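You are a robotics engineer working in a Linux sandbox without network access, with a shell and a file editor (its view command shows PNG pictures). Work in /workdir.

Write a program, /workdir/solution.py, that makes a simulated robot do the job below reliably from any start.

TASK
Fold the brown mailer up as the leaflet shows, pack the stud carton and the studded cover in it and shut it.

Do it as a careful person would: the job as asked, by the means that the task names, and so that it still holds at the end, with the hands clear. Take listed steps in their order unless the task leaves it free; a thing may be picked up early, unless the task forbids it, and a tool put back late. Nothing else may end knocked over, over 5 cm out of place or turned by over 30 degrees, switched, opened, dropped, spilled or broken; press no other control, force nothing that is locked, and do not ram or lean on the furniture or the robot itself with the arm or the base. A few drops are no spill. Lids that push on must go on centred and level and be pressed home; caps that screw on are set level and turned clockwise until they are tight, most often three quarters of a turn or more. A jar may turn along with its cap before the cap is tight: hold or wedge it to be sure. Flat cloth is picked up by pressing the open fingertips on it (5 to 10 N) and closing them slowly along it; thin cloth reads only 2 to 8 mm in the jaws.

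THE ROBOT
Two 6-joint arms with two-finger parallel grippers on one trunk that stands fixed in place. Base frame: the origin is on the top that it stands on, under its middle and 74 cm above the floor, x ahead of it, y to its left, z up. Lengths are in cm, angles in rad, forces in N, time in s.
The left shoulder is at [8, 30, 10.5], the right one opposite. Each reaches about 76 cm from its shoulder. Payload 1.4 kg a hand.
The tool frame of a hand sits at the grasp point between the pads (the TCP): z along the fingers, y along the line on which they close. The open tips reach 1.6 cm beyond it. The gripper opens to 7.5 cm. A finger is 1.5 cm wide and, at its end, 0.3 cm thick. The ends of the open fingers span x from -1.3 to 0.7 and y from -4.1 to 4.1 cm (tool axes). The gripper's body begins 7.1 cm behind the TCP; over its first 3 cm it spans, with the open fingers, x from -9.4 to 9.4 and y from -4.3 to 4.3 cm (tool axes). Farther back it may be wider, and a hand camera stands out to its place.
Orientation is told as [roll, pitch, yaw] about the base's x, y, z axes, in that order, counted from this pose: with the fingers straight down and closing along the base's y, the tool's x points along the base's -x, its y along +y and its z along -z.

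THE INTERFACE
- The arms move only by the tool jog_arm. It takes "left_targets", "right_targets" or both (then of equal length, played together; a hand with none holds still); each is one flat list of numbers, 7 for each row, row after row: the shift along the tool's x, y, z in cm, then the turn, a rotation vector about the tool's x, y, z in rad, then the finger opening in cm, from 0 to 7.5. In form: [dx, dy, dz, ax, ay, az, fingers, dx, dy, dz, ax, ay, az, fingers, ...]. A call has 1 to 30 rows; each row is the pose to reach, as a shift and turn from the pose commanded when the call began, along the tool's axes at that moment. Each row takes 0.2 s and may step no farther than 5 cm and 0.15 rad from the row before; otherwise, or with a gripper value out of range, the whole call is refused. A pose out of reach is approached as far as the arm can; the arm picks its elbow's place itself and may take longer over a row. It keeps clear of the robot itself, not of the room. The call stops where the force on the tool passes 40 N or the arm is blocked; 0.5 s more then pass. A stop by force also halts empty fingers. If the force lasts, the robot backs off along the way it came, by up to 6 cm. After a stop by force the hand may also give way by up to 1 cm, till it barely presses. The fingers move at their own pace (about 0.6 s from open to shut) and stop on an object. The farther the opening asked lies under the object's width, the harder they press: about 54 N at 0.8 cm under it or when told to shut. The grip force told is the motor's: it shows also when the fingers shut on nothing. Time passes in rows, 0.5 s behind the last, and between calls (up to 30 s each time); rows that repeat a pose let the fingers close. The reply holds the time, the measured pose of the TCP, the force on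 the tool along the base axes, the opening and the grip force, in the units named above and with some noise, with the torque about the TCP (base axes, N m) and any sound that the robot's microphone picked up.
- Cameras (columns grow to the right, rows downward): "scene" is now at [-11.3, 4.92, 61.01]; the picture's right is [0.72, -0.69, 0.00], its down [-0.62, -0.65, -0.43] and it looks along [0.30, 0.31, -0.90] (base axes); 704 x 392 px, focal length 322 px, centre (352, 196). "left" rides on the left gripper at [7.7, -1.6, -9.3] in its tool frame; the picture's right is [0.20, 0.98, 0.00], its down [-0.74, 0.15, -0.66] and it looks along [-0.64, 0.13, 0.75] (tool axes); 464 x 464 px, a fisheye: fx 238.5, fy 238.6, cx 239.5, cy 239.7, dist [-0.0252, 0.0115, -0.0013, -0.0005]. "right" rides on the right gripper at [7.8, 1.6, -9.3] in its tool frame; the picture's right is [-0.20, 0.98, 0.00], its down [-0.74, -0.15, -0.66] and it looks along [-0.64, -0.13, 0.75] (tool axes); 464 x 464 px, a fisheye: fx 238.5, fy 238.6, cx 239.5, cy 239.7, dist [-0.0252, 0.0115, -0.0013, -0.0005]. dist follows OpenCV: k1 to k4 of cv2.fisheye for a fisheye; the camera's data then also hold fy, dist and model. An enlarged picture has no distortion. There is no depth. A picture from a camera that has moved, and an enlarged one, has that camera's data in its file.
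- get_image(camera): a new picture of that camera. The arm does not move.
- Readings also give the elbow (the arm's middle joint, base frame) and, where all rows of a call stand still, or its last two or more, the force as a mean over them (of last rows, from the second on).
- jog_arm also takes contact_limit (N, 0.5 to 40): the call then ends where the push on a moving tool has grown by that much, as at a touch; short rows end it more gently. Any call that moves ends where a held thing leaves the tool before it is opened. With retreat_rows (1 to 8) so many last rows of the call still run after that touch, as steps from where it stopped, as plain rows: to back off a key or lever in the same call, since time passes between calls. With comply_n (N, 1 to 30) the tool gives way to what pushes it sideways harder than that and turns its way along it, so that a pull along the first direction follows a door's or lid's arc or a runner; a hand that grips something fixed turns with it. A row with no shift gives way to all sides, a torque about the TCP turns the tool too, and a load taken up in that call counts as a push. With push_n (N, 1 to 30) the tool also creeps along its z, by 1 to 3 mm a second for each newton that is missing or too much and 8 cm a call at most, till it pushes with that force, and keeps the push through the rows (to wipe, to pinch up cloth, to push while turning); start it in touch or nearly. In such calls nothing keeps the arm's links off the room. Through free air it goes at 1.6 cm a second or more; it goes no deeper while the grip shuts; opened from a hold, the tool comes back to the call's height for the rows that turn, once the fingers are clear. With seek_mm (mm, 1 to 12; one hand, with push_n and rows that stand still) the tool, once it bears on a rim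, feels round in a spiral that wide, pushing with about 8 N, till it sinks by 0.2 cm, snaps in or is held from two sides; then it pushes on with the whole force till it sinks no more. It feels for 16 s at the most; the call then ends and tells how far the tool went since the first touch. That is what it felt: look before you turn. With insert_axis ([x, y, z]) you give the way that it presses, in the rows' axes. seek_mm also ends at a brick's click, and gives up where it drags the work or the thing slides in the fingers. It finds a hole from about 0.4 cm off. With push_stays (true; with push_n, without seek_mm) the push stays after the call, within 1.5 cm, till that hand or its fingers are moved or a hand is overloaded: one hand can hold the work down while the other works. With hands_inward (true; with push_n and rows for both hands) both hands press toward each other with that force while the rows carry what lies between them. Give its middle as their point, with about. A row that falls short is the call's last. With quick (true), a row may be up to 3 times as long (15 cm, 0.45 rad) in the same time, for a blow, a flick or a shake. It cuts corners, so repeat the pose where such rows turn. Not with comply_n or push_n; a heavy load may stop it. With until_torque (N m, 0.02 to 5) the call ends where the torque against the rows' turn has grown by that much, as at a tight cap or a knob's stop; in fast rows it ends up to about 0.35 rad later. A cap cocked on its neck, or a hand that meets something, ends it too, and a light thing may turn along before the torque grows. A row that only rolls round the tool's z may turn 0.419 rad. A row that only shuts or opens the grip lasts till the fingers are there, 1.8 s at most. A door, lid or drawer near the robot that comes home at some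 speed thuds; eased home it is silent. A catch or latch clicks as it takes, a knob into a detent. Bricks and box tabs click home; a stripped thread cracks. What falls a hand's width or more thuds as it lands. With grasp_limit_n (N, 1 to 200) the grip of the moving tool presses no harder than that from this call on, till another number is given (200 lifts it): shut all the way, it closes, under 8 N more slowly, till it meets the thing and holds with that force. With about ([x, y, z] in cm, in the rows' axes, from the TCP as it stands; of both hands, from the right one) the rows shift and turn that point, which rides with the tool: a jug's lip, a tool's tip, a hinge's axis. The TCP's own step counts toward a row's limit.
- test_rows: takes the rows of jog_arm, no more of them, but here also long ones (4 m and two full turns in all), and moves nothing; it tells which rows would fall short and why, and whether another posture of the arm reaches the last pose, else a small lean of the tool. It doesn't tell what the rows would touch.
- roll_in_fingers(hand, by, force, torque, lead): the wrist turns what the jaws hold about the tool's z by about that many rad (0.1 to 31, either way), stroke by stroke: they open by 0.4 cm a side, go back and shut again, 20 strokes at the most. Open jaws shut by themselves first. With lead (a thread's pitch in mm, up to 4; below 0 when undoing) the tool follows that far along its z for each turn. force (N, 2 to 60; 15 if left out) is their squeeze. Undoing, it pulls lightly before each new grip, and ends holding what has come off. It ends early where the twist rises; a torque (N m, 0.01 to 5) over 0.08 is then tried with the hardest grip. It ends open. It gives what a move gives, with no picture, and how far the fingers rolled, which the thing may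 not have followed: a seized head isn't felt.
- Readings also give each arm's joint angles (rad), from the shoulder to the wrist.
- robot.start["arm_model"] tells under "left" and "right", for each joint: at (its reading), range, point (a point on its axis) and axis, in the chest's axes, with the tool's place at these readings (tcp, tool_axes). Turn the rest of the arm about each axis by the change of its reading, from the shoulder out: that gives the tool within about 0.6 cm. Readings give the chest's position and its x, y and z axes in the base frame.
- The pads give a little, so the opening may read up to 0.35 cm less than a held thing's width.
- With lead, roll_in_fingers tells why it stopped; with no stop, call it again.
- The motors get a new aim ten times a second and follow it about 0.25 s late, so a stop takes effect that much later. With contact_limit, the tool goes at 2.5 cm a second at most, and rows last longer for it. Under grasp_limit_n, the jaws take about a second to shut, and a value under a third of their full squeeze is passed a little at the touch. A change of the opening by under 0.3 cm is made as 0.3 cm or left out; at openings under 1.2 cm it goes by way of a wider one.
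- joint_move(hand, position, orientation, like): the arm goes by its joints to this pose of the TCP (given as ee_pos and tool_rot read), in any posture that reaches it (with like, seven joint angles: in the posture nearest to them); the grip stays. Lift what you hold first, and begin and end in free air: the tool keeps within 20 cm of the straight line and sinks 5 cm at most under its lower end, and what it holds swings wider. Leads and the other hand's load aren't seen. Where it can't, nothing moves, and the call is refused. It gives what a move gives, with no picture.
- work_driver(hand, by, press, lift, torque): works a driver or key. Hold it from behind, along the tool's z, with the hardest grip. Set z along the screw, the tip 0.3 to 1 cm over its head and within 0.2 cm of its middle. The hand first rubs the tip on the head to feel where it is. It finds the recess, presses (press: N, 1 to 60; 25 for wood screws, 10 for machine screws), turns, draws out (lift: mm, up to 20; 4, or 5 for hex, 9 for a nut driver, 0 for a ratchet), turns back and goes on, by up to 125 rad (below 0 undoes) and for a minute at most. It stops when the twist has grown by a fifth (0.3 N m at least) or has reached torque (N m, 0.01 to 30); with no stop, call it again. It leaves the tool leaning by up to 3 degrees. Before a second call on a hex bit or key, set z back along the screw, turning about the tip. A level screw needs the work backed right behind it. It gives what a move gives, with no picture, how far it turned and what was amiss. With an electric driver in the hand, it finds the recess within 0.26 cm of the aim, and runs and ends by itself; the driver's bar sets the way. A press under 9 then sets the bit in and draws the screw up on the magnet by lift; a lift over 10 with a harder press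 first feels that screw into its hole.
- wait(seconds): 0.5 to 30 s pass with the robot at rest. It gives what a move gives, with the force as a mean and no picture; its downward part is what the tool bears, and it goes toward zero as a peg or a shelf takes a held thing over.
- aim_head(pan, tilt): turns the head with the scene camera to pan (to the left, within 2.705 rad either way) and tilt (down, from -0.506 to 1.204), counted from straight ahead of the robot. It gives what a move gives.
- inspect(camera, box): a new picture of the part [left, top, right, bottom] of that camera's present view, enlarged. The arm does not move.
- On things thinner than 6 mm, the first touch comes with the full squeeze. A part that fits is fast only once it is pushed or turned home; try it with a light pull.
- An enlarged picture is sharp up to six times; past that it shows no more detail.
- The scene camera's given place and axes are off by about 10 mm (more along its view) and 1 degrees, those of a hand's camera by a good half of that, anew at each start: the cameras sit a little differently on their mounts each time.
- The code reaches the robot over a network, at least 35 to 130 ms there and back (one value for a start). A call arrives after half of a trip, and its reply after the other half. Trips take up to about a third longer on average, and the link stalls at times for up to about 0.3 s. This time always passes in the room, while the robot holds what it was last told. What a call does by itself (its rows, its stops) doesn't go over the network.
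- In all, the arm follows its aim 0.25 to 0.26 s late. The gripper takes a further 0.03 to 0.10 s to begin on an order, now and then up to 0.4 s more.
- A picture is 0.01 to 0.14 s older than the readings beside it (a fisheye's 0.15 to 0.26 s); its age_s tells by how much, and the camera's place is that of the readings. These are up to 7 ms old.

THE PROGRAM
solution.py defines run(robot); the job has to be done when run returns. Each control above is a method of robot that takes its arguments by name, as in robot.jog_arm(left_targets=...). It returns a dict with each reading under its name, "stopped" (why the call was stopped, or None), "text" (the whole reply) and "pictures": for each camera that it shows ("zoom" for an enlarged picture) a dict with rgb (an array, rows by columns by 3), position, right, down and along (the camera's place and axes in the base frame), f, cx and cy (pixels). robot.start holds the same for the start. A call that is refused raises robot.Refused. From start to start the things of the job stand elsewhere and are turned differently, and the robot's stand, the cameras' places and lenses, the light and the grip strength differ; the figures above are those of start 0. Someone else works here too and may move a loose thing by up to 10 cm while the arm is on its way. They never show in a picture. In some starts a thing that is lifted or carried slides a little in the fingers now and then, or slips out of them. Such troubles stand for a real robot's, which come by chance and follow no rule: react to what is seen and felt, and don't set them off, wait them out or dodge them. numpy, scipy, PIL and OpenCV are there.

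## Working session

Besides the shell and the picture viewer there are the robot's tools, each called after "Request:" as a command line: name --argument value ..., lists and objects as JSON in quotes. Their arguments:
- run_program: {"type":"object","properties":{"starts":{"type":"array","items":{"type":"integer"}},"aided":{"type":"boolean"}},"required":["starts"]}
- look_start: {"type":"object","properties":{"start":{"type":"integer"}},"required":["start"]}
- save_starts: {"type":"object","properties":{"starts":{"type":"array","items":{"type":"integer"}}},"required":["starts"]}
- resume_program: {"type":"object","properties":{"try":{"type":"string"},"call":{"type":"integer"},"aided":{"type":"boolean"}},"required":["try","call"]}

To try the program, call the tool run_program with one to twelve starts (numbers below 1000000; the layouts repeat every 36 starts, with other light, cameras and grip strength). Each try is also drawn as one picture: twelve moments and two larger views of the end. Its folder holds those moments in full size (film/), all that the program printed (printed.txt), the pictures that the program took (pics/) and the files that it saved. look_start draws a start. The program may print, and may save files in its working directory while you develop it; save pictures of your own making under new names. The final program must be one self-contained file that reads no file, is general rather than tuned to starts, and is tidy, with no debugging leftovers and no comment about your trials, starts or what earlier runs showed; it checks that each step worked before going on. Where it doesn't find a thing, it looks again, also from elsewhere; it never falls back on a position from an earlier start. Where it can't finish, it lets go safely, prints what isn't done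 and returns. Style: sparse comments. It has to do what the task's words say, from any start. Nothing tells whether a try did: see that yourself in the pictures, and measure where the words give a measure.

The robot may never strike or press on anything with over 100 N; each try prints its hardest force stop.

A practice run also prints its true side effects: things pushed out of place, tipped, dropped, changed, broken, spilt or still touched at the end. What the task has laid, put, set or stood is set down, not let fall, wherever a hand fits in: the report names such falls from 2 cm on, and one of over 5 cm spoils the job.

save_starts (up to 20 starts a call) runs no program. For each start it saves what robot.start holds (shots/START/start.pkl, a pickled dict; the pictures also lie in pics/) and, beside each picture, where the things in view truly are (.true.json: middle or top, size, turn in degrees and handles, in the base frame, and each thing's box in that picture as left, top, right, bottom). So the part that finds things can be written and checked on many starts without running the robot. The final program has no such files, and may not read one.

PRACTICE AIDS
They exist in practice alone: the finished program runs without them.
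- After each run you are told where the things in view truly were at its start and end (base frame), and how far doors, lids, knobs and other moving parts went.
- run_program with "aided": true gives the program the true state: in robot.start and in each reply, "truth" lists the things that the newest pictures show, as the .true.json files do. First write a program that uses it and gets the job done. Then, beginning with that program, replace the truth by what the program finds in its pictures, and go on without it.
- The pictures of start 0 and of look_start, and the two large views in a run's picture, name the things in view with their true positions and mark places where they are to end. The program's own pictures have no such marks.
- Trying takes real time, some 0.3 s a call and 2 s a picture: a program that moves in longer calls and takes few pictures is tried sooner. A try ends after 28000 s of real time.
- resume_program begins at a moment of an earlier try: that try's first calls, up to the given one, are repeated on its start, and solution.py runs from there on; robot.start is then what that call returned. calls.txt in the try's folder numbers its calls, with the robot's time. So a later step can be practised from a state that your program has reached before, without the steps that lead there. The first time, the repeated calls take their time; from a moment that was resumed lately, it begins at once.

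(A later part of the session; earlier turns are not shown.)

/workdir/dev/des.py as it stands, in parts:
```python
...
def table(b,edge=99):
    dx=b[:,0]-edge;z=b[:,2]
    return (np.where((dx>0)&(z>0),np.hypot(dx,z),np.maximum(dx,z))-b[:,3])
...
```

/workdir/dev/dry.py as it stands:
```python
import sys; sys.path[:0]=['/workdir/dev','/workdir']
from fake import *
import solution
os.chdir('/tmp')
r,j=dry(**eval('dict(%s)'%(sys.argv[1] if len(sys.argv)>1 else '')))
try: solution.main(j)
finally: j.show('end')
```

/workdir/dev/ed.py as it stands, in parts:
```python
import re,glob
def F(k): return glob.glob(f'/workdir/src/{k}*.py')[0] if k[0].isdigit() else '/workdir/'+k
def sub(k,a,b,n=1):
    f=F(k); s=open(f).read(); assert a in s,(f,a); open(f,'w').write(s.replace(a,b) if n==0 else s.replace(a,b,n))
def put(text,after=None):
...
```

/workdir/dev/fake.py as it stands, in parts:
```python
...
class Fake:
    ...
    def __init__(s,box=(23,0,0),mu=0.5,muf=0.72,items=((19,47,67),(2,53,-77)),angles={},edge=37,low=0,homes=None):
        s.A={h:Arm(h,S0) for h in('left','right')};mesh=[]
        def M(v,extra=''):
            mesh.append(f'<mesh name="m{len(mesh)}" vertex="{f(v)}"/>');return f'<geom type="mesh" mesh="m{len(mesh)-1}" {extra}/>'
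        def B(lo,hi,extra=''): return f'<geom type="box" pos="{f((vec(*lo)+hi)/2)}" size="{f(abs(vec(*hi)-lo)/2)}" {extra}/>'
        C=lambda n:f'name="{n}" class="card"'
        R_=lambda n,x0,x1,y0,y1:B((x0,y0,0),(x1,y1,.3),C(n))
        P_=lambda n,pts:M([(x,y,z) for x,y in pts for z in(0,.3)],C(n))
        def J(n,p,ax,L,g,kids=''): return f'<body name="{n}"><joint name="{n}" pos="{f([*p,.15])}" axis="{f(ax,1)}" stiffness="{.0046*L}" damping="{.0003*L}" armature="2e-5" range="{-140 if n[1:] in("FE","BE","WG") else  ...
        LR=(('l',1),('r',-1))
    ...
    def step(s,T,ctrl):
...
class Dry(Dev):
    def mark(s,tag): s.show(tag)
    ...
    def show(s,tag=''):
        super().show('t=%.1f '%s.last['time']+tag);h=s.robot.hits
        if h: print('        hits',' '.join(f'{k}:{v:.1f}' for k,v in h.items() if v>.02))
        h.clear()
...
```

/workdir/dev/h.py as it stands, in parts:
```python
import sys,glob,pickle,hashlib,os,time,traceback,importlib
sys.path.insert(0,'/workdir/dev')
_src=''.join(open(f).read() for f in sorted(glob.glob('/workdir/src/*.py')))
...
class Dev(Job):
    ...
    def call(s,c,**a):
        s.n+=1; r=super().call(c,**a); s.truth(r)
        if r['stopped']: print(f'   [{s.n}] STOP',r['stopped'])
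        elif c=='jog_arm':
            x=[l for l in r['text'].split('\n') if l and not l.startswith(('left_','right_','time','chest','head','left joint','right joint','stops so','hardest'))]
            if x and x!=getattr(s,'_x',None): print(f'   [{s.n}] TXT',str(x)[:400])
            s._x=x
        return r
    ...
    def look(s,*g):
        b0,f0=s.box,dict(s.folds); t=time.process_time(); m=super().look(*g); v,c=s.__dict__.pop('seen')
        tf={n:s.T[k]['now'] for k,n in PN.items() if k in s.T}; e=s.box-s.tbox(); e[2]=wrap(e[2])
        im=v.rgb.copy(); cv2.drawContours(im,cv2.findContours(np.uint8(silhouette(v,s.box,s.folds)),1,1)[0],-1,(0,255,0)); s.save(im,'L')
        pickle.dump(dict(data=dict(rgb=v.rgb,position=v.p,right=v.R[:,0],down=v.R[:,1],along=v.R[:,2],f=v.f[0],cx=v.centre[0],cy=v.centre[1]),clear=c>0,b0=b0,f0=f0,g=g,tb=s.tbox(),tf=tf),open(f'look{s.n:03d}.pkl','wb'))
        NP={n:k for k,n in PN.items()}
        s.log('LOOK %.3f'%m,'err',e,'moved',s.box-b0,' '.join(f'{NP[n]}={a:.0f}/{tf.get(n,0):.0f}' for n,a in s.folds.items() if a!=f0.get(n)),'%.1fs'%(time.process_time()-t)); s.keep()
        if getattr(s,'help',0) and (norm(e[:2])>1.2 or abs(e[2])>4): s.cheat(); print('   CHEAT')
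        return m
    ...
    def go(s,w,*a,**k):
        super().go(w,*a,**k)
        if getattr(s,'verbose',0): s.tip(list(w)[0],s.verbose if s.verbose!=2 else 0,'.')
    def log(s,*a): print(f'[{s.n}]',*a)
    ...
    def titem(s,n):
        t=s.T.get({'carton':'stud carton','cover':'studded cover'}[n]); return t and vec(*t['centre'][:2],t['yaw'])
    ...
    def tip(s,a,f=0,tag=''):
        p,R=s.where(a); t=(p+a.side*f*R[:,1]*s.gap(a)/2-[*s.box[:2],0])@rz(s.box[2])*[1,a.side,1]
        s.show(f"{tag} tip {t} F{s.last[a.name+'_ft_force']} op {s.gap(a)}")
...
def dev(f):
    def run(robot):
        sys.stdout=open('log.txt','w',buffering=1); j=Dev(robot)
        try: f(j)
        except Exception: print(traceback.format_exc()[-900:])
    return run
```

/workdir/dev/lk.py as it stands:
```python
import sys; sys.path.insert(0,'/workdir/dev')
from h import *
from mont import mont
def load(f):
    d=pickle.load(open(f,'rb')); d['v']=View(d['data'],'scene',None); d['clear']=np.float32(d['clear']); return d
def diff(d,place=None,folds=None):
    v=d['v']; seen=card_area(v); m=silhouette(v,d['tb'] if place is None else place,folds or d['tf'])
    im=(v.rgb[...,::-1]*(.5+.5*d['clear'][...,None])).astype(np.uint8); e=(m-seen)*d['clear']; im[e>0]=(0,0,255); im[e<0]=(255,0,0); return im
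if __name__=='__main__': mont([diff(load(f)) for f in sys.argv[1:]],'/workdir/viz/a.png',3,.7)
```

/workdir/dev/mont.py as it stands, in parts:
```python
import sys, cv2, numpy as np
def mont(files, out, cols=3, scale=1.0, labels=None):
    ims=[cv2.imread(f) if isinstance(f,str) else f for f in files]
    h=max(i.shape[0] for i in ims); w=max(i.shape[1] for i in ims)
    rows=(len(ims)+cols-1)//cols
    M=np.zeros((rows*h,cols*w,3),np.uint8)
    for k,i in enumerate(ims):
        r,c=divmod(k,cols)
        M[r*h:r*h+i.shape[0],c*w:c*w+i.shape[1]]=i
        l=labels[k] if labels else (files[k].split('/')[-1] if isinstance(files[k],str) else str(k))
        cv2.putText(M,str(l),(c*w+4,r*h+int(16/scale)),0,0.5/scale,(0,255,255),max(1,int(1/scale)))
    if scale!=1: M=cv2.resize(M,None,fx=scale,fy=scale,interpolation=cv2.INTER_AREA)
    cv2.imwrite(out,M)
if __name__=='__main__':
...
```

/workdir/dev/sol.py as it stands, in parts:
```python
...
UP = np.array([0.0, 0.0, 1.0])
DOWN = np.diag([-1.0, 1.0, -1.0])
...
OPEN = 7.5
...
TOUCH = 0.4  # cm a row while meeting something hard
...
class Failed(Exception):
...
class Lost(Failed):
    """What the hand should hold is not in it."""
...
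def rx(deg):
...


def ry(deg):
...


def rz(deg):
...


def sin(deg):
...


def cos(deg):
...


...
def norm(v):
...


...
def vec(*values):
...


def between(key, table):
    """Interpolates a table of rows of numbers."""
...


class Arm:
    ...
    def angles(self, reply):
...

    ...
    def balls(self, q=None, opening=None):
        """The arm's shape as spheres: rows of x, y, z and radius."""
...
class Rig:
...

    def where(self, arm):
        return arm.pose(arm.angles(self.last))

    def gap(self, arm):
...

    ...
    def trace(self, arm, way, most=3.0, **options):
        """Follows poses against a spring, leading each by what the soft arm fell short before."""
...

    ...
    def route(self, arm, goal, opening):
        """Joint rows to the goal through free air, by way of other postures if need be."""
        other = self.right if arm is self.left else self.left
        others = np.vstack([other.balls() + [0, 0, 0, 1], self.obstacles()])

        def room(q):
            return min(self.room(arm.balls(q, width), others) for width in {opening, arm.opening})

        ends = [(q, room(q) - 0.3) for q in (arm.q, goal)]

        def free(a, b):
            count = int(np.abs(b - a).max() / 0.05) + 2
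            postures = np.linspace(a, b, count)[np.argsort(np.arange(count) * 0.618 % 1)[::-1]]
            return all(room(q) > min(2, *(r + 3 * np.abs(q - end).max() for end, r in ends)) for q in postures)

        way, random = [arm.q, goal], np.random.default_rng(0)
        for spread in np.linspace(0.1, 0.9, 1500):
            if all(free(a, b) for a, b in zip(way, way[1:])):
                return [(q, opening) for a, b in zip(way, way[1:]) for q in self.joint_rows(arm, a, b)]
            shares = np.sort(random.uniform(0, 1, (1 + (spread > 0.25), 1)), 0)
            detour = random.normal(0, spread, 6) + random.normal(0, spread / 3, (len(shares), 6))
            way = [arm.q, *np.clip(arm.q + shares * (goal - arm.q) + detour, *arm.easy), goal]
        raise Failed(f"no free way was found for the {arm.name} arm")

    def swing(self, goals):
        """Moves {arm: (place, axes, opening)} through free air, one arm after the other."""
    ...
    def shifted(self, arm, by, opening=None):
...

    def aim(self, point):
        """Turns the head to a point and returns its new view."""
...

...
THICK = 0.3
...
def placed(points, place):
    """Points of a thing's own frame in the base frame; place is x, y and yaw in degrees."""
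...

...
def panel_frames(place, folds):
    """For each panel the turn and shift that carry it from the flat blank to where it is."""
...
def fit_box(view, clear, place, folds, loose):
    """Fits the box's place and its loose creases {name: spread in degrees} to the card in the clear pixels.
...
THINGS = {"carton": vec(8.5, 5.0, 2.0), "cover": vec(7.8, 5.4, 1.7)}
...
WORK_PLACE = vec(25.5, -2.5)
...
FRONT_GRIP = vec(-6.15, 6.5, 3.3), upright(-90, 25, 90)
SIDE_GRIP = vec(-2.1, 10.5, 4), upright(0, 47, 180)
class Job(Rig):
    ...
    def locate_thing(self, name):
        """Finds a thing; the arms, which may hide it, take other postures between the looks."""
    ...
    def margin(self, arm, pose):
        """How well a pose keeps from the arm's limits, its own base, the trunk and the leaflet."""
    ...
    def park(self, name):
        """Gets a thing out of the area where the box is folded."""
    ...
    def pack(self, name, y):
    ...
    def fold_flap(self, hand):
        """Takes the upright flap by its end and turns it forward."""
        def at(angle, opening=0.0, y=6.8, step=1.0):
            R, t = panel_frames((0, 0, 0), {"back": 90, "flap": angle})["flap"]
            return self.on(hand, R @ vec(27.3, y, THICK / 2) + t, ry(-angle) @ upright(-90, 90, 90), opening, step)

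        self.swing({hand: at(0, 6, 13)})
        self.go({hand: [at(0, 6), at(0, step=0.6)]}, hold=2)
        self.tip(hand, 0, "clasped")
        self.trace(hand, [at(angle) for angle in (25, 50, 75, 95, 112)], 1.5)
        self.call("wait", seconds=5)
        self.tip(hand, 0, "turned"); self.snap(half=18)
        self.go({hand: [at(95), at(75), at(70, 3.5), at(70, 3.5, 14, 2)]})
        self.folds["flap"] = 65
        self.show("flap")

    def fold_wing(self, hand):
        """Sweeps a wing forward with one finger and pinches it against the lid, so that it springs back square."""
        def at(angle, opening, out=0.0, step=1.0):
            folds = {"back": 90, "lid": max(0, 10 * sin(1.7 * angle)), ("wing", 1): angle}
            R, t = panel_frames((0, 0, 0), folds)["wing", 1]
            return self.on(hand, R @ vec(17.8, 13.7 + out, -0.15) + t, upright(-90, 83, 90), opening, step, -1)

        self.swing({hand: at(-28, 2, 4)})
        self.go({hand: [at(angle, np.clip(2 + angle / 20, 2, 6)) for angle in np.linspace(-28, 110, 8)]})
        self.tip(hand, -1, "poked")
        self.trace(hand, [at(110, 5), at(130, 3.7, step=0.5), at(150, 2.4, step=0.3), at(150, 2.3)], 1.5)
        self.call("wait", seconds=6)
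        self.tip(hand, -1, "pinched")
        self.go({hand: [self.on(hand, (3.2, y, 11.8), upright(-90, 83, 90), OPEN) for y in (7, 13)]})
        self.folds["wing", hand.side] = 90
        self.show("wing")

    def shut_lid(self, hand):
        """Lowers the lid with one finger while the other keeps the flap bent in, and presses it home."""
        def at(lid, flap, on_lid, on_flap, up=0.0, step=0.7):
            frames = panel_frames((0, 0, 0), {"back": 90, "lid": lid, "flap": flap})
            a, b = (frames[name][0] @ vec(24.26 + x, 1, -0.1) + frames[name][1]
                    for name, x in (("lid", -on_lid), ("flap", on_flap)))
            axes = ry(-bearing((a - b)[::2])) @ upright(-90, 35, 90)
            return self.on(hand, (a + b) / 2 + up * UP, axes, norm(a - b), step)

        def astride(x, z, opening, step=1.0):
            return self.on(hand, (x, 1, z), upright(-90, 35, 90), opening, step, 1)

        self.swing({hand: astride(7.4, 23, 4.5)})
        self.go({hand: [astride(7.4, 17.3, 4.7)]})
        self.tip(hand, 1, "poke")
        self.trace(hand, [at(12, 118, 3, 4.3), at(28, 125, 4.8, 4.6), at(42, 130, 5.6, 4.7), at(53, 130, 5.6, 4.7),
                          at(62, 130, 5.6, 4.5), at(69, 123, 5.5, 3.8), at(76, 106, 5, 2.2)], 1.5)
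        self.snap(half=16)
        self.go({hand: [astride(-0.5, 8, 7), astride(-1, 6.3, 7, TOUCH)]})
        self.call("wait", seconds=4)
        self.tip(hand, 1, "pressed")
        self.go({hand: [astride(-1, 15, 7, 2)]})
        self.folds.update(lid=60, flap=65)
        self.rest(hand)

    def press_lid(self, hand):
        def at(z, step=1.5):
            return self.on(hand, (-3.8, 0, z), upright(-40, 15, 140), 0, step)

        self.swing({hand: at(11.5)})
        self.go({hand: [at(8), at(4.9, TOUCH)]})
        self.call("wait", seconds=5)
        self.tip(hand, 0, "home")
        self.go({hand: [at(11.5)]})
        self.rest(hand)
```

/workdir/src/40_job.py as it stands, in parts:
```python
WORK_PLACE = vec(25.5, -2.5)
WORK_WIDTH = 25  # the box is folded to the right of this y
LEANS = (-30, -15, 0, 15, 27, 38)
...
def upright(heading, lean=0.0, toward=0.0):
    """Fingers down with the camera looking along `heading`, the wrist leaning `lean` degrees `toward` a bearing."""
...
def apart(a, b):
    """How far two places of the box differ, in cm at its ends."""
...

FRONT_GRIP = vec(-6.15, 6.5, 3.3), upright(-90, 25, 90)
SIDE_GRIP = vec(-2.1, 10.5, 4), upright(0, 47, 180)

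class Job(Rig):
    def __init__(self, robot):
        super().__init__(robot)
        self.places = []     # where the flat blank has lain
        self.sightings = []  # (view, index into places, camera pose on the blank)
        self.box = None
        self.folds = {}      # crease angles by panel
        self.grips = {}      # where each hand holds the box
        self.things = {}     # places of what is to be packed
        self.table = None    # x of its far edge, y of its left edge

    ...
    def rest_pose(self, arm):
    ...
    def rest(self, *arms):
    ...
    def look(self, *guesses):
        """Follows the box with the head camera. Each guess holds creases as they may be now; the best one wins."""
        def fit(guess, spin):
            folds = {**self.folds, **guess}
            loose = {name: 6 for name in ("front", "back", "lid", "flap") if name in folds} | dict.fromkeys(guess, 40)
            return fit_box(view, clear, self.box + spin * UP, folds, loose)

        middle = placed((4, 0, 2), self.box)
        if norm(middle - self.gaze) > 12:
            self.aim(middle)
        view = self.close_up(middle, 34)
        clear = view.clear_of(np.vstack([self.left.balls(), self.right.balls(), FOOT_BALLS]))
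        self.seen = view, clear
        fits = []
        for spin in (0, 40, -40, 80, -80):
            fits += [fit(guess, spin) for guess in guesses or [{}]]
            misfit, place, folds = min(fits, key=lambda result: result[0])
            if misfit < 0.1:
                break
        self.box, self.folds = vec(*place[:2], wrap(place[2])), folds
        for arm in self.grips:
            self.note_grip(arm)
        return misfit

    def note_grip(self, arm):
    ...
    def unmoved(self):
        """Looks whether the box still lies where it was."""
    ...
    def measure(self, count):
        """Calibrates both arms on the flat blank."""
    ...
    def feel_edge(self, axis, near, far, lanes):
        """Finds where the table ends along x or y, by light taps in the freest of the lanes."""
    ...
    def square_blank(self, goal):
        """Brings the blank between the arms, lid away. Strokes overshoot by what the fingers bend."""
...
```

```bash
cd /workdir; python3 - <<'E'
import sys; sys.path.insert(0,'dev')
from ed import *
sub('40',"FRONT_GRIP = vec(-6.15, 6.5, 3.3), upright(-90, 25, 90)\nSIDE_GRIP = vec(-2.1, 10.5, 4), upright(0, 47, 180)","FRONT_GRIP = vec(-6.15, 6.5, 3.4), upright(-90, 25, 90)\nSIDE_GRIP = vec(-2.1, 10.5, 4.1), upright(0, 47, 180)")
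sub('40',"            return fit_box(view, clear, self.box + spin * UP, folds, loose)","            misfit, *state = fit_box(view, clear, self.box + spin * UP, folds, loose)\n            return misfit + 0.003 * guesses.index(guess), *state")
sub('40',"        fits = []\n","        fits, guesses = [], guesses or [{}]\n")
sub('40',"for guess in guesses or [{}]]","for guess in guesses]")
sub('40','''Each guess holds creases as they may be now; the best one wins."""''','''Each guess holds creases as they may be now, the likeliest first."""''')
E
cat > src/48_hold.py <<'E'

    def on(self, arm, point, axes, opening=0.0, step=1.5, finger=0):
        """A pose told for the left hand in the box's frame, mirrored for the right hand.

        With `finger` (1 or -1) the point is the tip of the finger on that side of the tool's y.
        """
        mirror, spin = np.diag([1.0, arm.side, 1.0]), rz(self.box[2])
        middle = vec(*point) - finger * opening / 2 * axes[:, 1]
        return placed(mirror @ middle, self.box), spin @ mirror @ axes @ mirror, opening, step

    def holding(self, arm, opening=0.0, by=(0, 0, 0), roll=0.0, step=1.0):
        """The pose of a hand that holds the box, shifted `by`; `roll` lifts the box's other end."""
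        (point, axes), tilt, pivot = self.grips[arm], rx(-roll), vec(0, 10.8, 0)
        return self.on(arm, pivot + tilt @ (point + by - pivot), tilt @ axes, opening, step)

    def check_grip(self, *arms):
        if not all(0.1 < self.gap(arm) < 1.5 for arm in arms):
            raise Lost("the card is not in the jaws")

    def approach(self, goals):
        """Swings up to the box and makes sure that it is still there."""
        self.swing(goals)
        self.check_grip(*self.grips)
        if not self.grips and not self.unmoved():
            raise Lost("the box was moved")

    def leave(self, arm, by):
        self.go({arm: [self.shifted(arm, rz(self.box[2]) @ (vec(*by) * [1, arm.side, 1]))]}, step=2.5)
        self.rest(arm)

    def wall_grip(self, arm):
        """The poses by which an arm takes its rolled side wall, or else the front wall."""
        point, axes = SIDE_GRIP if self.folds.get(("inner", arm.side), 0) > 75 else FRONT_GRIP
        above = point + (-0.8, -6 * axes[1, 2], 6)
        return self.on(arm, above, axes, 5), self.on(arm, point, axes, 5), self.on(arm, point, axes, 0, 0.4)

    def take(self, arm):
        above, *way = self.wall_grip(arm)
        self.approach({arm: above})
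        self.go({arm: way}, hold=2)
        self.tip(arm, 0, "held")
        self.check_grip(arm)
        self.note_grip(arm, -0.3)
        self.folds["front"] = 90

    def let_go(self, arm):
        self.go({arm: [self.holding(arm, 4), self.holding(arm, 4, (-1, 1, 6.5), step=2)]})
        del self.grips[arm]
        self.rest(arm)

    def carry(self, arm, goal):
        for _ in range(3):
            way = []
            for self.box in np.linspace(self.box, goal, 4)[1:]:
                way.append(self.holding(arm))
            self.go({arm: way})
            self.check_grip(arm)
            self.look()
            if apart(self.box, goal) < 1.5:
                return
        raise Lost("the box does not follow the hand")

    def bring(self, arm, goal):
        """Carries the box to a place, where this arm alone keeps hold of it."""
        def reach(a):
            return min(self.margin(a, pose) for pose in self.wall_grip(a))

        other = self.other(arm)
        if other in self.grips:
            self.let_go(other)
            self.look()
        if arm not in self.grips:
            if reach(arm) < min(0, reach(other)):
                self.lay(other, vec(27, 0, 0), 0)
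            self.take(arm)
        self.carry(arm, goal)

    def lay(self, arm, goal, within):
        """Leaves the box near a place, with both hands off it."""
        if apart(self.box, goal) > within:
            self.bring(arm, goal)
        for holder in list(self.grips):
            self.let_go(holder)
        self.look()
E
cat > src/50_fold.py <<'E'

    def clasp(self, arm, name, point, heading, folds, opening=0.0, step=1.0, flip=1):
        """The pose with the jaws on both faces of a panel, one pad against its outer face."""
        R, t = panel_frames((0, 0, 0), folds)[name]
        along = vec(cos(heading), sin(heading), 0)
        axes = R @ np.c_[flip * np.cross(UP, along), flip * UP, along]
        return self.on(arm, R @ vec(*point, THICK / 2) + t, axes, opening, step, -flip)

    def raise_front(self, hand):
        """Tips the blank over the table's edge to get hold of the front wall, and creases that wall."""
        def wall(angle, opening=0.0, shift=(0, 0, 0.3), step=1.0):
            p, *rest = self.clasp(hand, "front", (-9.3, 6.5), -30, {"front": angle}, opening, step)
            return p + rz(self.box[2]) @ shift, *rest

        def flap(z, step=2.5):
            return self.on(helper, (27, 1, z), upright(50, 45, 145), 0, step)

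        def floor(z, step=2.5):
            return self.on(helper, (3, 6, z), upright(-40, 20, 130), 0, step)

        helper = self.other(hand)
        self.square_blank(vec(min(self.table[0] - 9.5, 33), -1))
        self.mark("square")
        self.approach({helper: flap(4), hand: wall(66, OPEN, (-5.6, 0, 1))})
        self.go({hand: [wall(66, OPEN, (-5.6, 0, -2.2))], helper: [flap(1)]})
        self.go({helper: [flap(np.interp(self.table[0] - self.box[0], (9, 18), (-4, -2.8)), 0.3)]})
        self.show("tipped")
        self.go({hand: [wall(50, OPEN, (-1.2, 0, -1.7), 0.6)]})
        self.tip(hand, -1, "in")
        self.go({helper: [flap(0, 0.3), flap(5), floor(6), floor(3), floor(-0.7, TOUCH)]})
        self.tip(hand, -1, "on pad")
        self.go({hand: [wall(50, 4, (-0.3, 0, 0), 0.3), wall(50, step=0.3)]}, hold=3)
        self.tip(hand, 0, "gripped")
        self.check_grip(hand)
        self.leave(helper, (0, 0, 5))
        self.box = vec(26.5, -1, 0)
        self.go({hand: [wall(angle) for angle in np.linspace(60, 146, 9)]})
        self.call("wait", seconds=6)
        self.tip(hand, 0, "over")
        self.go({hand: [wall(125), wall(105), wall(90, shift=(0, 0, 0))]})
        self.check_grip(hand)
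        self.note_grip(hand)

    def raise_back(self, hand):
        """Lifts one side of the blank to get hold of a back ear, and creases the back wall by that ear."""
        def wall(angle, bend, z, opening=0.0, out=0.0, step=1.0):
            p, *rest = self.clasp(hand, ear, (9.3, 14.2), -114, {"back": angle, ear: bend}, opening, step, flip=-1)
            return p + rz(self.box[2]) @ vec(0.4 * out, out, z), *rest

        ear, holder = ("back ear", 1), self.other(hand)
        self.bring(holder, vec(27, -9.5, 8))
        self.approach({hand: wall(0, 42, 2, opening=6, out=7)})
        self.go({holder: [self.holding(holder, 0, 0.6 * UP, 8, 0.3)], hand: [wall(0, 38, -1.2, opening=6, out=7)]})
        self.tip(hand, 1, "lifted")
        self.go({hand: [wall(0, 38, -1.2, opening=6, step=0.6)]})
        self.tip(hand, 1, "forked")
        self.go({holder: [self.holding(holder, step=0.3)], hand: [wall(0, 38, 0, opening=4, step=0.3)]})
        self.go({hand: [wall(0, 38, 0.3, step=0.3)]}, hold=3)
        self.tip(hand, 0, "gripped")
        self.check_grip(hand, holder)
        self.go({hand: [wall(35, 30, 1.5)]})
        self.show("35")
        self.folds["back"] = 35
        self.let_go(holder)
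        for key in [(65, 22, 2.3), (90, 0, 2.6), (115, -24, 1.6), (132, -24, 0.5), (148, -22, 0.3)]:
            self.go({hand: [wall(*key)]})
            self.tip(hand, 0, key)
            self.check_grip(hand)
        self.call("wait", seconds=6)
        self.go({hand: [wall(130, -24, 0.3), wall(112, -24, 0.5), wall(98, -22, 0.8)]})
        self.go({hand: [self.shifted(hand, 0, 4)]})
        self.folds["back"] = 82
        self.leave(hand, (2, 4, 4))

    def fold_ears(self, hand):
        sweeps = {("back ear", 8.6): {-35: (45, 37, 84), 60: (48, 40, 82), 145: (53, 47, 100)},
                  ("front ear", -8.6): {-35: (-7, 35, 142), 60: (11, 38, 140), 145: (20, 38, 112)}}
        self.bring(self.other(hand), vec(27, -7, -8) if hand is self.left else vec(27, 0.5, 18))
        for (kind, x), postures in sweeps.items():
            def at(angle, up=0.0, step=1.0):
                R, t = panel_frames((0, 0, 0), {**self.folds, (kind, 1): angle})[kind, 1]
                return self.on(hand, R @ vec(x, 14.3, -0.5) + t + up * vec(0, 0.7, 1),
                               upright(*between(angle, postures)), 0, step)

            self.approach({hand: at(-35, 4)})
            self.go({hand: [at(angle) for angle in np.linspace(-35, 145, 10)]})
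            self.call("wait", seconds=5)
            self.tip(hand, 0, kind)
            self.go({hand: [at(110), at(85), at(60, 1), at(60, 5, 2)]})
            self.check_grip(*self.grips)
            self.folds[kind, hand.side] = 76
        self.rest(hand)

    def prop_back(self, arm):
        """Pushes the sagging back wall upright, so that its ears stay below the side walls' tops."""
        def at(x, y, z, step=1.5):
            return self.on(arm, (x, y, z), rz(-8) @ upright(0, 55, 90), 0, step)

        self.swing({arm: at(12, 16, 8)})
        self.go({arm: [at(12, 8.5, 8), at(8, 8.5, 8), at(6.5, 8.5, 8, 0.4)]})
        self.folds["back"] = 90
        self.tip(arm, 0, "propped")

    def roll_side(self, hand):
        """One finger stands the outer wall up, the other rolls the inner wall over, and both press it home."""
        def at(y, z, lean, opening=0.0, step=1.0):
            return self.on(hand, (-0.8, y, z), rx(-lean) @ ry(-np.interp(y, (11, 21), (36, 12))) @ DOWN, opening, step, 1)

        holder = self.other(hand)
        self.bring(holder, vec(27, -7 * hand.side, -8 * hand.side))
        self.approach({hand: at(26, 3.5, 48)})
        self.go({holder: [self.holding(holder, roll=11, step=0.3)]})
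        self.show("rolled")
        self.go({hand: [at(24.5, 1.2, 48), at(21.5, 1.2, 48)]})
        self.go({hand: [at(20.5, 4.5, 48)], holder: [self.holding(holder, step=0.3)]})
        self.tip(hand, 1, "under")
        self.check_grip(holder)
        self.clicks = 0
        self.trace(hand, [at(20.3, 5.2, 50, 4), at(17.8, 5.4, 52, 6), at(14.2, 5.4, 52, 6), at(11.3, 4.6, 52, 6)], 1)
        self.tip(hand, 1, "up")
        self.go({hand: [at(11, 4.5, 33, 5.7, 0.5)]})
        self.tip(hand, 1, "caged")
        if hand is self.left:
            self.let_go(holder)
            self.show("free")
            self.prop_back(holder)
        self.go({hand: [at(11.1, 4.5, 12, 5.6, 0.5), at(11.1, 3.5, 0, 4.7, 0.5)]})
        self.tip(hand, 1, "backed")
        self.go({hand: [at(11.1, 2.2, 0, 3.5, 0.3), at(11.1, 1.4, 0, 2.3, 0.3)]})
        self.tip(hand, 1, "low")
        self.go({hand: [at(10.5, 1.5, 0, 0, 0.2)]}, hold=2)
        self.tip(hand, 1, "squeezed")
        if self.gap(hand) < 0.6:
            raise Lost("the inner wall was not caught")
        self.grips[hand] = vec(-0.8, 10.5, 2.5), upright(0, 36, 180)
        self.seat_tabs(hand)
        if hand is self.left:
            self.leave(holder, (4, 5, 0))

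    def seat_tabs(self, hand):
        """Slides the lightly shut jaws down the doubled wall until its tabs click into the floor."""
        for force in (6, 5, 7, 6, 5):
            if self.clicks:
                break
            self.go({hand: [self.holding(hand, 1.3, step=0.2), self.holding(hand, 1.3, 1.5 * UP, step=0.5)]}, hold=1)
            self.go({hand: [self.holding(hand, 0, 1.5 * UP)]}, hold=6, grasp_limit_n=force)
            self.tip(hand, 0, f"light {self.last.get(hand.name + '_finger_force')}")
            self.go({hand: [self.holding(hand, 0, -2.5 * UP, step=0.2)]}, hold=2)
            self.tip(hand, 0, f"slid {self.clicks}")
        self.go({hand: [self.holding(hand, 2.5, -UP), self.holding(hand, 2.5)]}, grasp_limit_n=200)
        self.go({hand: [self.holding(hand, step=0.3)]}, hold=2)
        self.tip(hand, 0, f"held clicks {self.clicks}")
        if not self.clicks:
            raise Failed("the tabs did not click home")
        self.folds.update({(kind, hand.side): 90 for kind in ("outer", "top", "inner", "front ear", "back ear")})
E
cat > src/70_run.py <<'E'

    def stand_back(self):
        """Opens the jaws and backs both hands away, one that holds the box last."""
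        for arm in sorted(self.arms, key=lambda arm: arm in self.grips):
            if arm in self.grips:
                with suppress(Failed):
                    self.go({arm: [self.holding(arm, step=0.3)]})
                    self.let_go(arm)
            self.grips.pop(arm, None)
            p, R = self.where(arm)
            if norm(p - self.rest_pose(arm)[0]) > 3:
                opening = max(self.gap(arm) + 1, 3)
                with suppress(Failed):
                    self.go({arm: [(p, R, opening), (p - 6 * R[:, 2] + UP, R, opening)]}, grasp_limit_n=200)
                self.rest(arm)

    def fold(self, what, step, hand, creases, slack):
        """Repeats a step until the head camera sees its creases within `slack` degrees of these angles."""
        self.unfinished = what
        for _ in range(4):
            self.mark("begin " + what)
            guesses = [{name: angle + share * (self.folds.get(name, 0) - angle) for name, angle in creases.items()}
                       for share in (0, 0.5, 1)]
            try:
                step(hand)
            except Failed:
                self.log("FAILED", traceback.format_exc()[-400:])
                self.stand_back()
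                guesses.reverse()
            self.look(*guesses)
            if all(self.folds[name] > angle - slack for name, angle in creases.items()):
                return
        raise Failed("it did not stay folded")

    def prepare(self):
        """Measures the robot and the table, clears the work area and lays the blank square in it."""
        self.rest()
        self.measure(5)
        for name in THINGS:
            self.locate_thing(name)
        reach = max(30, *(place[1] + 2.5 for place in self.things.values()))
        self.table = vec(self.feel_edge(0, 32, 54, range(-32, 33, 4)),
                         reach if reach > 42 else self.feel_edge(1, reach, 44, range(22, 31, 2)))
        self.mark(f"table {self.table}")
        for name in sorted(THINGS, key=lambda name: -self.things[name][1]):
            self.park(name)
        self.look()
        self.mark("parked")
        self.square_blank(WORK_PLACE)
        self.measure(7)

    def fold_tray(self):
        self.fold("raising the front wall", self.raise_front, self.right, {"front": 85}, 17)
        self.fold("raising the back wall", self.raise_back, self.left, {"back": 80}, 14)
        for hand in (self.right, self.left):
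            ears = {(kind, hand.side): 76 for kind in ("front ear", "back ear")}
            self.fold(f"folding the {hand.name} ears", self.fold_ears, hand, ears, 30)
        for hand in self.arms:
            walls = {(kind, hand.side): 90 for kind in ("outer", "top", "inner")}
            self.fold(f"rolling the {hand.name} side wall", self.roll_side, hand, walls, 14)

    def fill(self):
        for name, y in (("carton", -3.9), ("cover", 3.9)):
            self.unfinished = f"packing the {name}"
            self.mark("begin " + self.unfinished)
            self.pack(name, y)

    def shut(self):
        self.fold("folding the right wing", self.fold_wing, self.right, {("wing", -1): 90}, 20)
        self.fold("folding the tuck flap", self.fold_flap, self.left, {"flap": 63}, 18)
        self.fold("folding the left wing", self.fold_wing, self.left, {("wing", 1): 90}, 20)
        self.fold("tucking the lid in", self.shut_lid, self.left, {"lid": 84, "flap": 95}, 12)
        self.fold("pressing the lid home", self.press_lid, self.left, {"lid": 91}, 6)


def run(robot):
    job = Job(robot)
    try:
        job.prepare()
        job.fold_tray()
        job.fill()
        job.shut()
        print("The mailer is folded, packed and shut.")
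    except (Failed, robot.Refused) as failure:
        print(f"Not done: {job.unfinished} and all that follows ({failure}).")
        with suppress(Failed, robot.Refused):
            job.stand_back()
E
python3 - <<'E'
import sys; sys.path.insert(0,'/workdir/dev')
from ed import *
sub('10',"import re\n","import re\nimport traceback\nfrom contextlib import suppress\n")
sub('10','''    def where(self, arm):''','''    def other(self, arm):
        return self.right if arm is self.left else self.left

    def where(self, arm):''')
sub('10',"""        other = self.right if arm is self.left else self.left
        others = np.vstack([other.balls()""","        others = np.vstack([self.other(arm).balls()")
sub('40',"        self.table = None ","        self.unfinished = \"laying the flat mailer ready\"\n        self.table = None ")
sub('60',"        self.swing({hand: at(0, 6, 13)})\n        self.go({hand: [at(0, 6), at(0, step=0.6)]}, hold=2)\n        self.tip(hand, 0, \"clasped\")\n        self.trace(hand, [at(angle) for angle in (25, 50, 75, 95, 112)], 1.5)",
"        self.bring(self.other(hand), LID_PLACE * [1, hand.side, hand.side])\n        begin = self.folds.get(\"flap\", 0)\n        self.approach({hand: at(begin, 6, 13)})\n        self.go({hand: [at(begin, 6), at(begin, step=0.6)]}, hold=2)\n        self.tip(hand, 0, \"clasped\")\n        self.check_grip(hand)\n        self.trace(hand, [at(angle) for angle in (25, 50, 75, 95, 112) if angle > begin], 1.5)")
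sub('60','        self.show("flap")\n','        self.rest(hand)\n')
sub('60','        self.show("wing")\n','        self.rest(hand)\n')
sub('60',"        self.swing({hand: at(-28, 2, 4)})","        self.bring(self.other(hand), LID_PLACE * [1, hand.side, hand.side])\n        self.approach({hand: at(-28, 2, 4)})")
sub('60',"        self.swing({hand: astride(7.4, 23, 4.5)})","        self.lay(self.other(hand), LID_PLACE, 3)\n        self.approach({hand: astride(7.4, 23, 4.5)})")
sub('60',"        self.swing({hand: at(11.5)})","        self.approach({hand: at(11.5)})")
sub('40',"WORK_WIDTH = ","LID_PLACE = vec(28, -6, 6)\nWORK_WIDTH = ")
sub('dev/h.py',"b0,f0=s.box,dict(s.folds); t=","b0,f0=s.box.copy(),dict(s.folds); t=")
E
cat > solution.py <<'E'
import sys; sys.path.insert(0,'/workdir/dev')
from h import *
def main(j):
    j.table=vec(j.robot.edge-.7,40); j.aim(vec(30,0,0)); j.things={n:j.titem(n) for n in THINGS}; j.folds={}
    j.fold_tray()
run=dev(main)
E
sed -i 's/        s.A={h:Arm(h,S0)/        s.edge=edge;s.A={h:Arm(h,S0)/' dev/fake.py
time timeout 550 python3 dev/dry.py "box=(28,-1,0),edge=38.2,items=((30,31,60),(21,31,-90))" 2>&1 | cut -c1-230
```

```text
[2] t=0.2 begin raising the front wall box [28. -1.  0.]  
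[2] t=0.2 square box [28. -1.  0.]  
[5] LOOK 0.467 err [ 0.26 -0.1   0.06] moved [ 0.26 -0.1   0.06]  1.2s
[7] t=14.2 tipped box [28.3 -0.9 -0.4] tilt 12 
        hits l.f0/FLAP:1.4 r.f1/FW:1.4
[8] t=15.9 in tip [-9.38  6.5   0.86] F[0, 0, 0] op 7.5 box [28.4 -0.9 -0.3] tilt 15 
        hits r.f1/FW:1.1 l.f0/FLAP:1.2 r.f1/floor:0.2
[10] t=25.7 on pad tip [-9.42  6.77  0.54] F[0, 0, 0] op 7.5 box [28.4 -1.1  0.7]  FW=26
        hits l.f0/FLAP:0.1 r.f0'/FW:0.4 l.f1/floor:2.2 r.f0/FW:0.5 l.f0/floor:8.2
[11] t=29.4 gripped tip [-8.05  6.55  2.94] F[0, 0, 0] op 0.23 box [28.5 -1.2  0.6]  FW=49
        hits l.f0/floor:7.3 l.f1/floor:1.6 r.f0/FW:11.2 r.f1/FW:10.5
[15] t=43.9 over tip [-3.35  6.31  2.96] F[0, 0, 0] op 0.24 box [26.8 -1.1  0.1] tilt 5 FW=141 BW=5 lFE=-10 rFE=-10
        hits l.f0/floor:6.1 l.f1/floor:0.5 r.f0/FW:14.8 r.f1/FW:14.5 r.f1'/FW:1.1 r.f0'/FW:1.0
[17] LOOK 0.350 err [ 16.17 -12.14 -86.68] moved [ 16.17 -12.44 -86.78] FW=104/89 3.2s
[17] t=46.6 begin raising the back wall box [26.5 -1.3 -0.1]  FW=89
        hits r.f0/FW:12.4 r.f0'/FW:8.5 r.f1/FW:12.0 r.f1'/FW:5.8
[17] FAILED ,**k)
    ~~~~~~~~~~^^^^^^^^^^
  File "/workdir/dev/sol.py", line 256, in go
    rows[arm] += zip(arm.line(q, goal, count), np.linspace(opening, goal[2], count + 1)[1:])
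                     ~~~~~~~~^^^^^^^^^^^^^^^^
  File "/workdir/dev/sol.py", line 176, in line
    raise Failed(f"the {self.name} arm cannot reach {np.round(goal[0], 1)}")
sol.Failed: the right arm cannot reach [ 16.9 -28.1   3.3]

[20] LOOK 0.519 err [ 0.06 -0.   -0.15] moved [-0.44  8.2  -8.25] FW=105/83 BW=-56/-0 4.0s
[20] t=52.6 begin raising the back wall box [26.5 -1.3 -0.1]  FW=83
        hits r.f0/FW:0.4 r.f1/FW:0.4
[22] LOOK 0.385 err [ 0.07  0.   -0.16] moved [ 0.01  0.   -0.  ] FW=107/83 BW=-56/-0 1.5s
[23] t=60.0 held tip [-6.04  6.45  3.28] F[0, 0, 0] op 0.2 box [26.7 -1.3 -0.5]  FW=90
        hits r.f0/FW:12.9 r.f1/FW:10.2
[23] t=60.0 end box [26.7 -1.3 -0.5]  FW=90
Traceback (most recent call last):
  File "/workdir/dev/dry.py", line 6, in <module>
    try: solution.main(j)
         ~~~~~~~~~~~~~^^^
  File "/workdir/solution.py", line 5, in main
    j.fold_tray()
    ~~~~~~~~~~~^^
  File "/workdir/dev/sol.py", line 1411, in fold_tray
    self.fold("raising the back wall", self.raise_back, self.left, {"back": 80}, 14)
    ~~~~~~~~~^^^^^^^^^^^^^^^^^^^^^^^^^^^^^^^^^^^^^^^^^^^^^^^^^^^^^^^^^^^^^^^^^^^^^^^
  File "/workdir/dev/sol.py", line 1382, in fold
    step(hand)
    ~~~~^^^^^^
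  File "/workdir/dev/sol.py", line 1179, in raise_back
    self.bring(holder, vec(27, -9.5, 8))
    ~~~~~~~~~~^^^^^^^^^^^^^^^^^^^^^^^^^^
  File "/workdir/dev/sol.py", line 1119, in bring
    self.take(arm)
    ~~~~~~~~~^^^^^
  File "/workdir/dev/sol.py", line 1087, in take
    self.note_grip(arm, -0.3)
    ~~~~~~~~~~~~~~^^^^^^^^^^^
TypeError: Job.note_grip() takes 2 positional arguments but 3 were given
real	0m14.927s
user	0m15.326s
sys	0m0.223s
```

```bash
cd /workdir; python3 dev/lk.py /tmp/look005.pkl /tmp/look017.pkl
```

```text
(no output)
```

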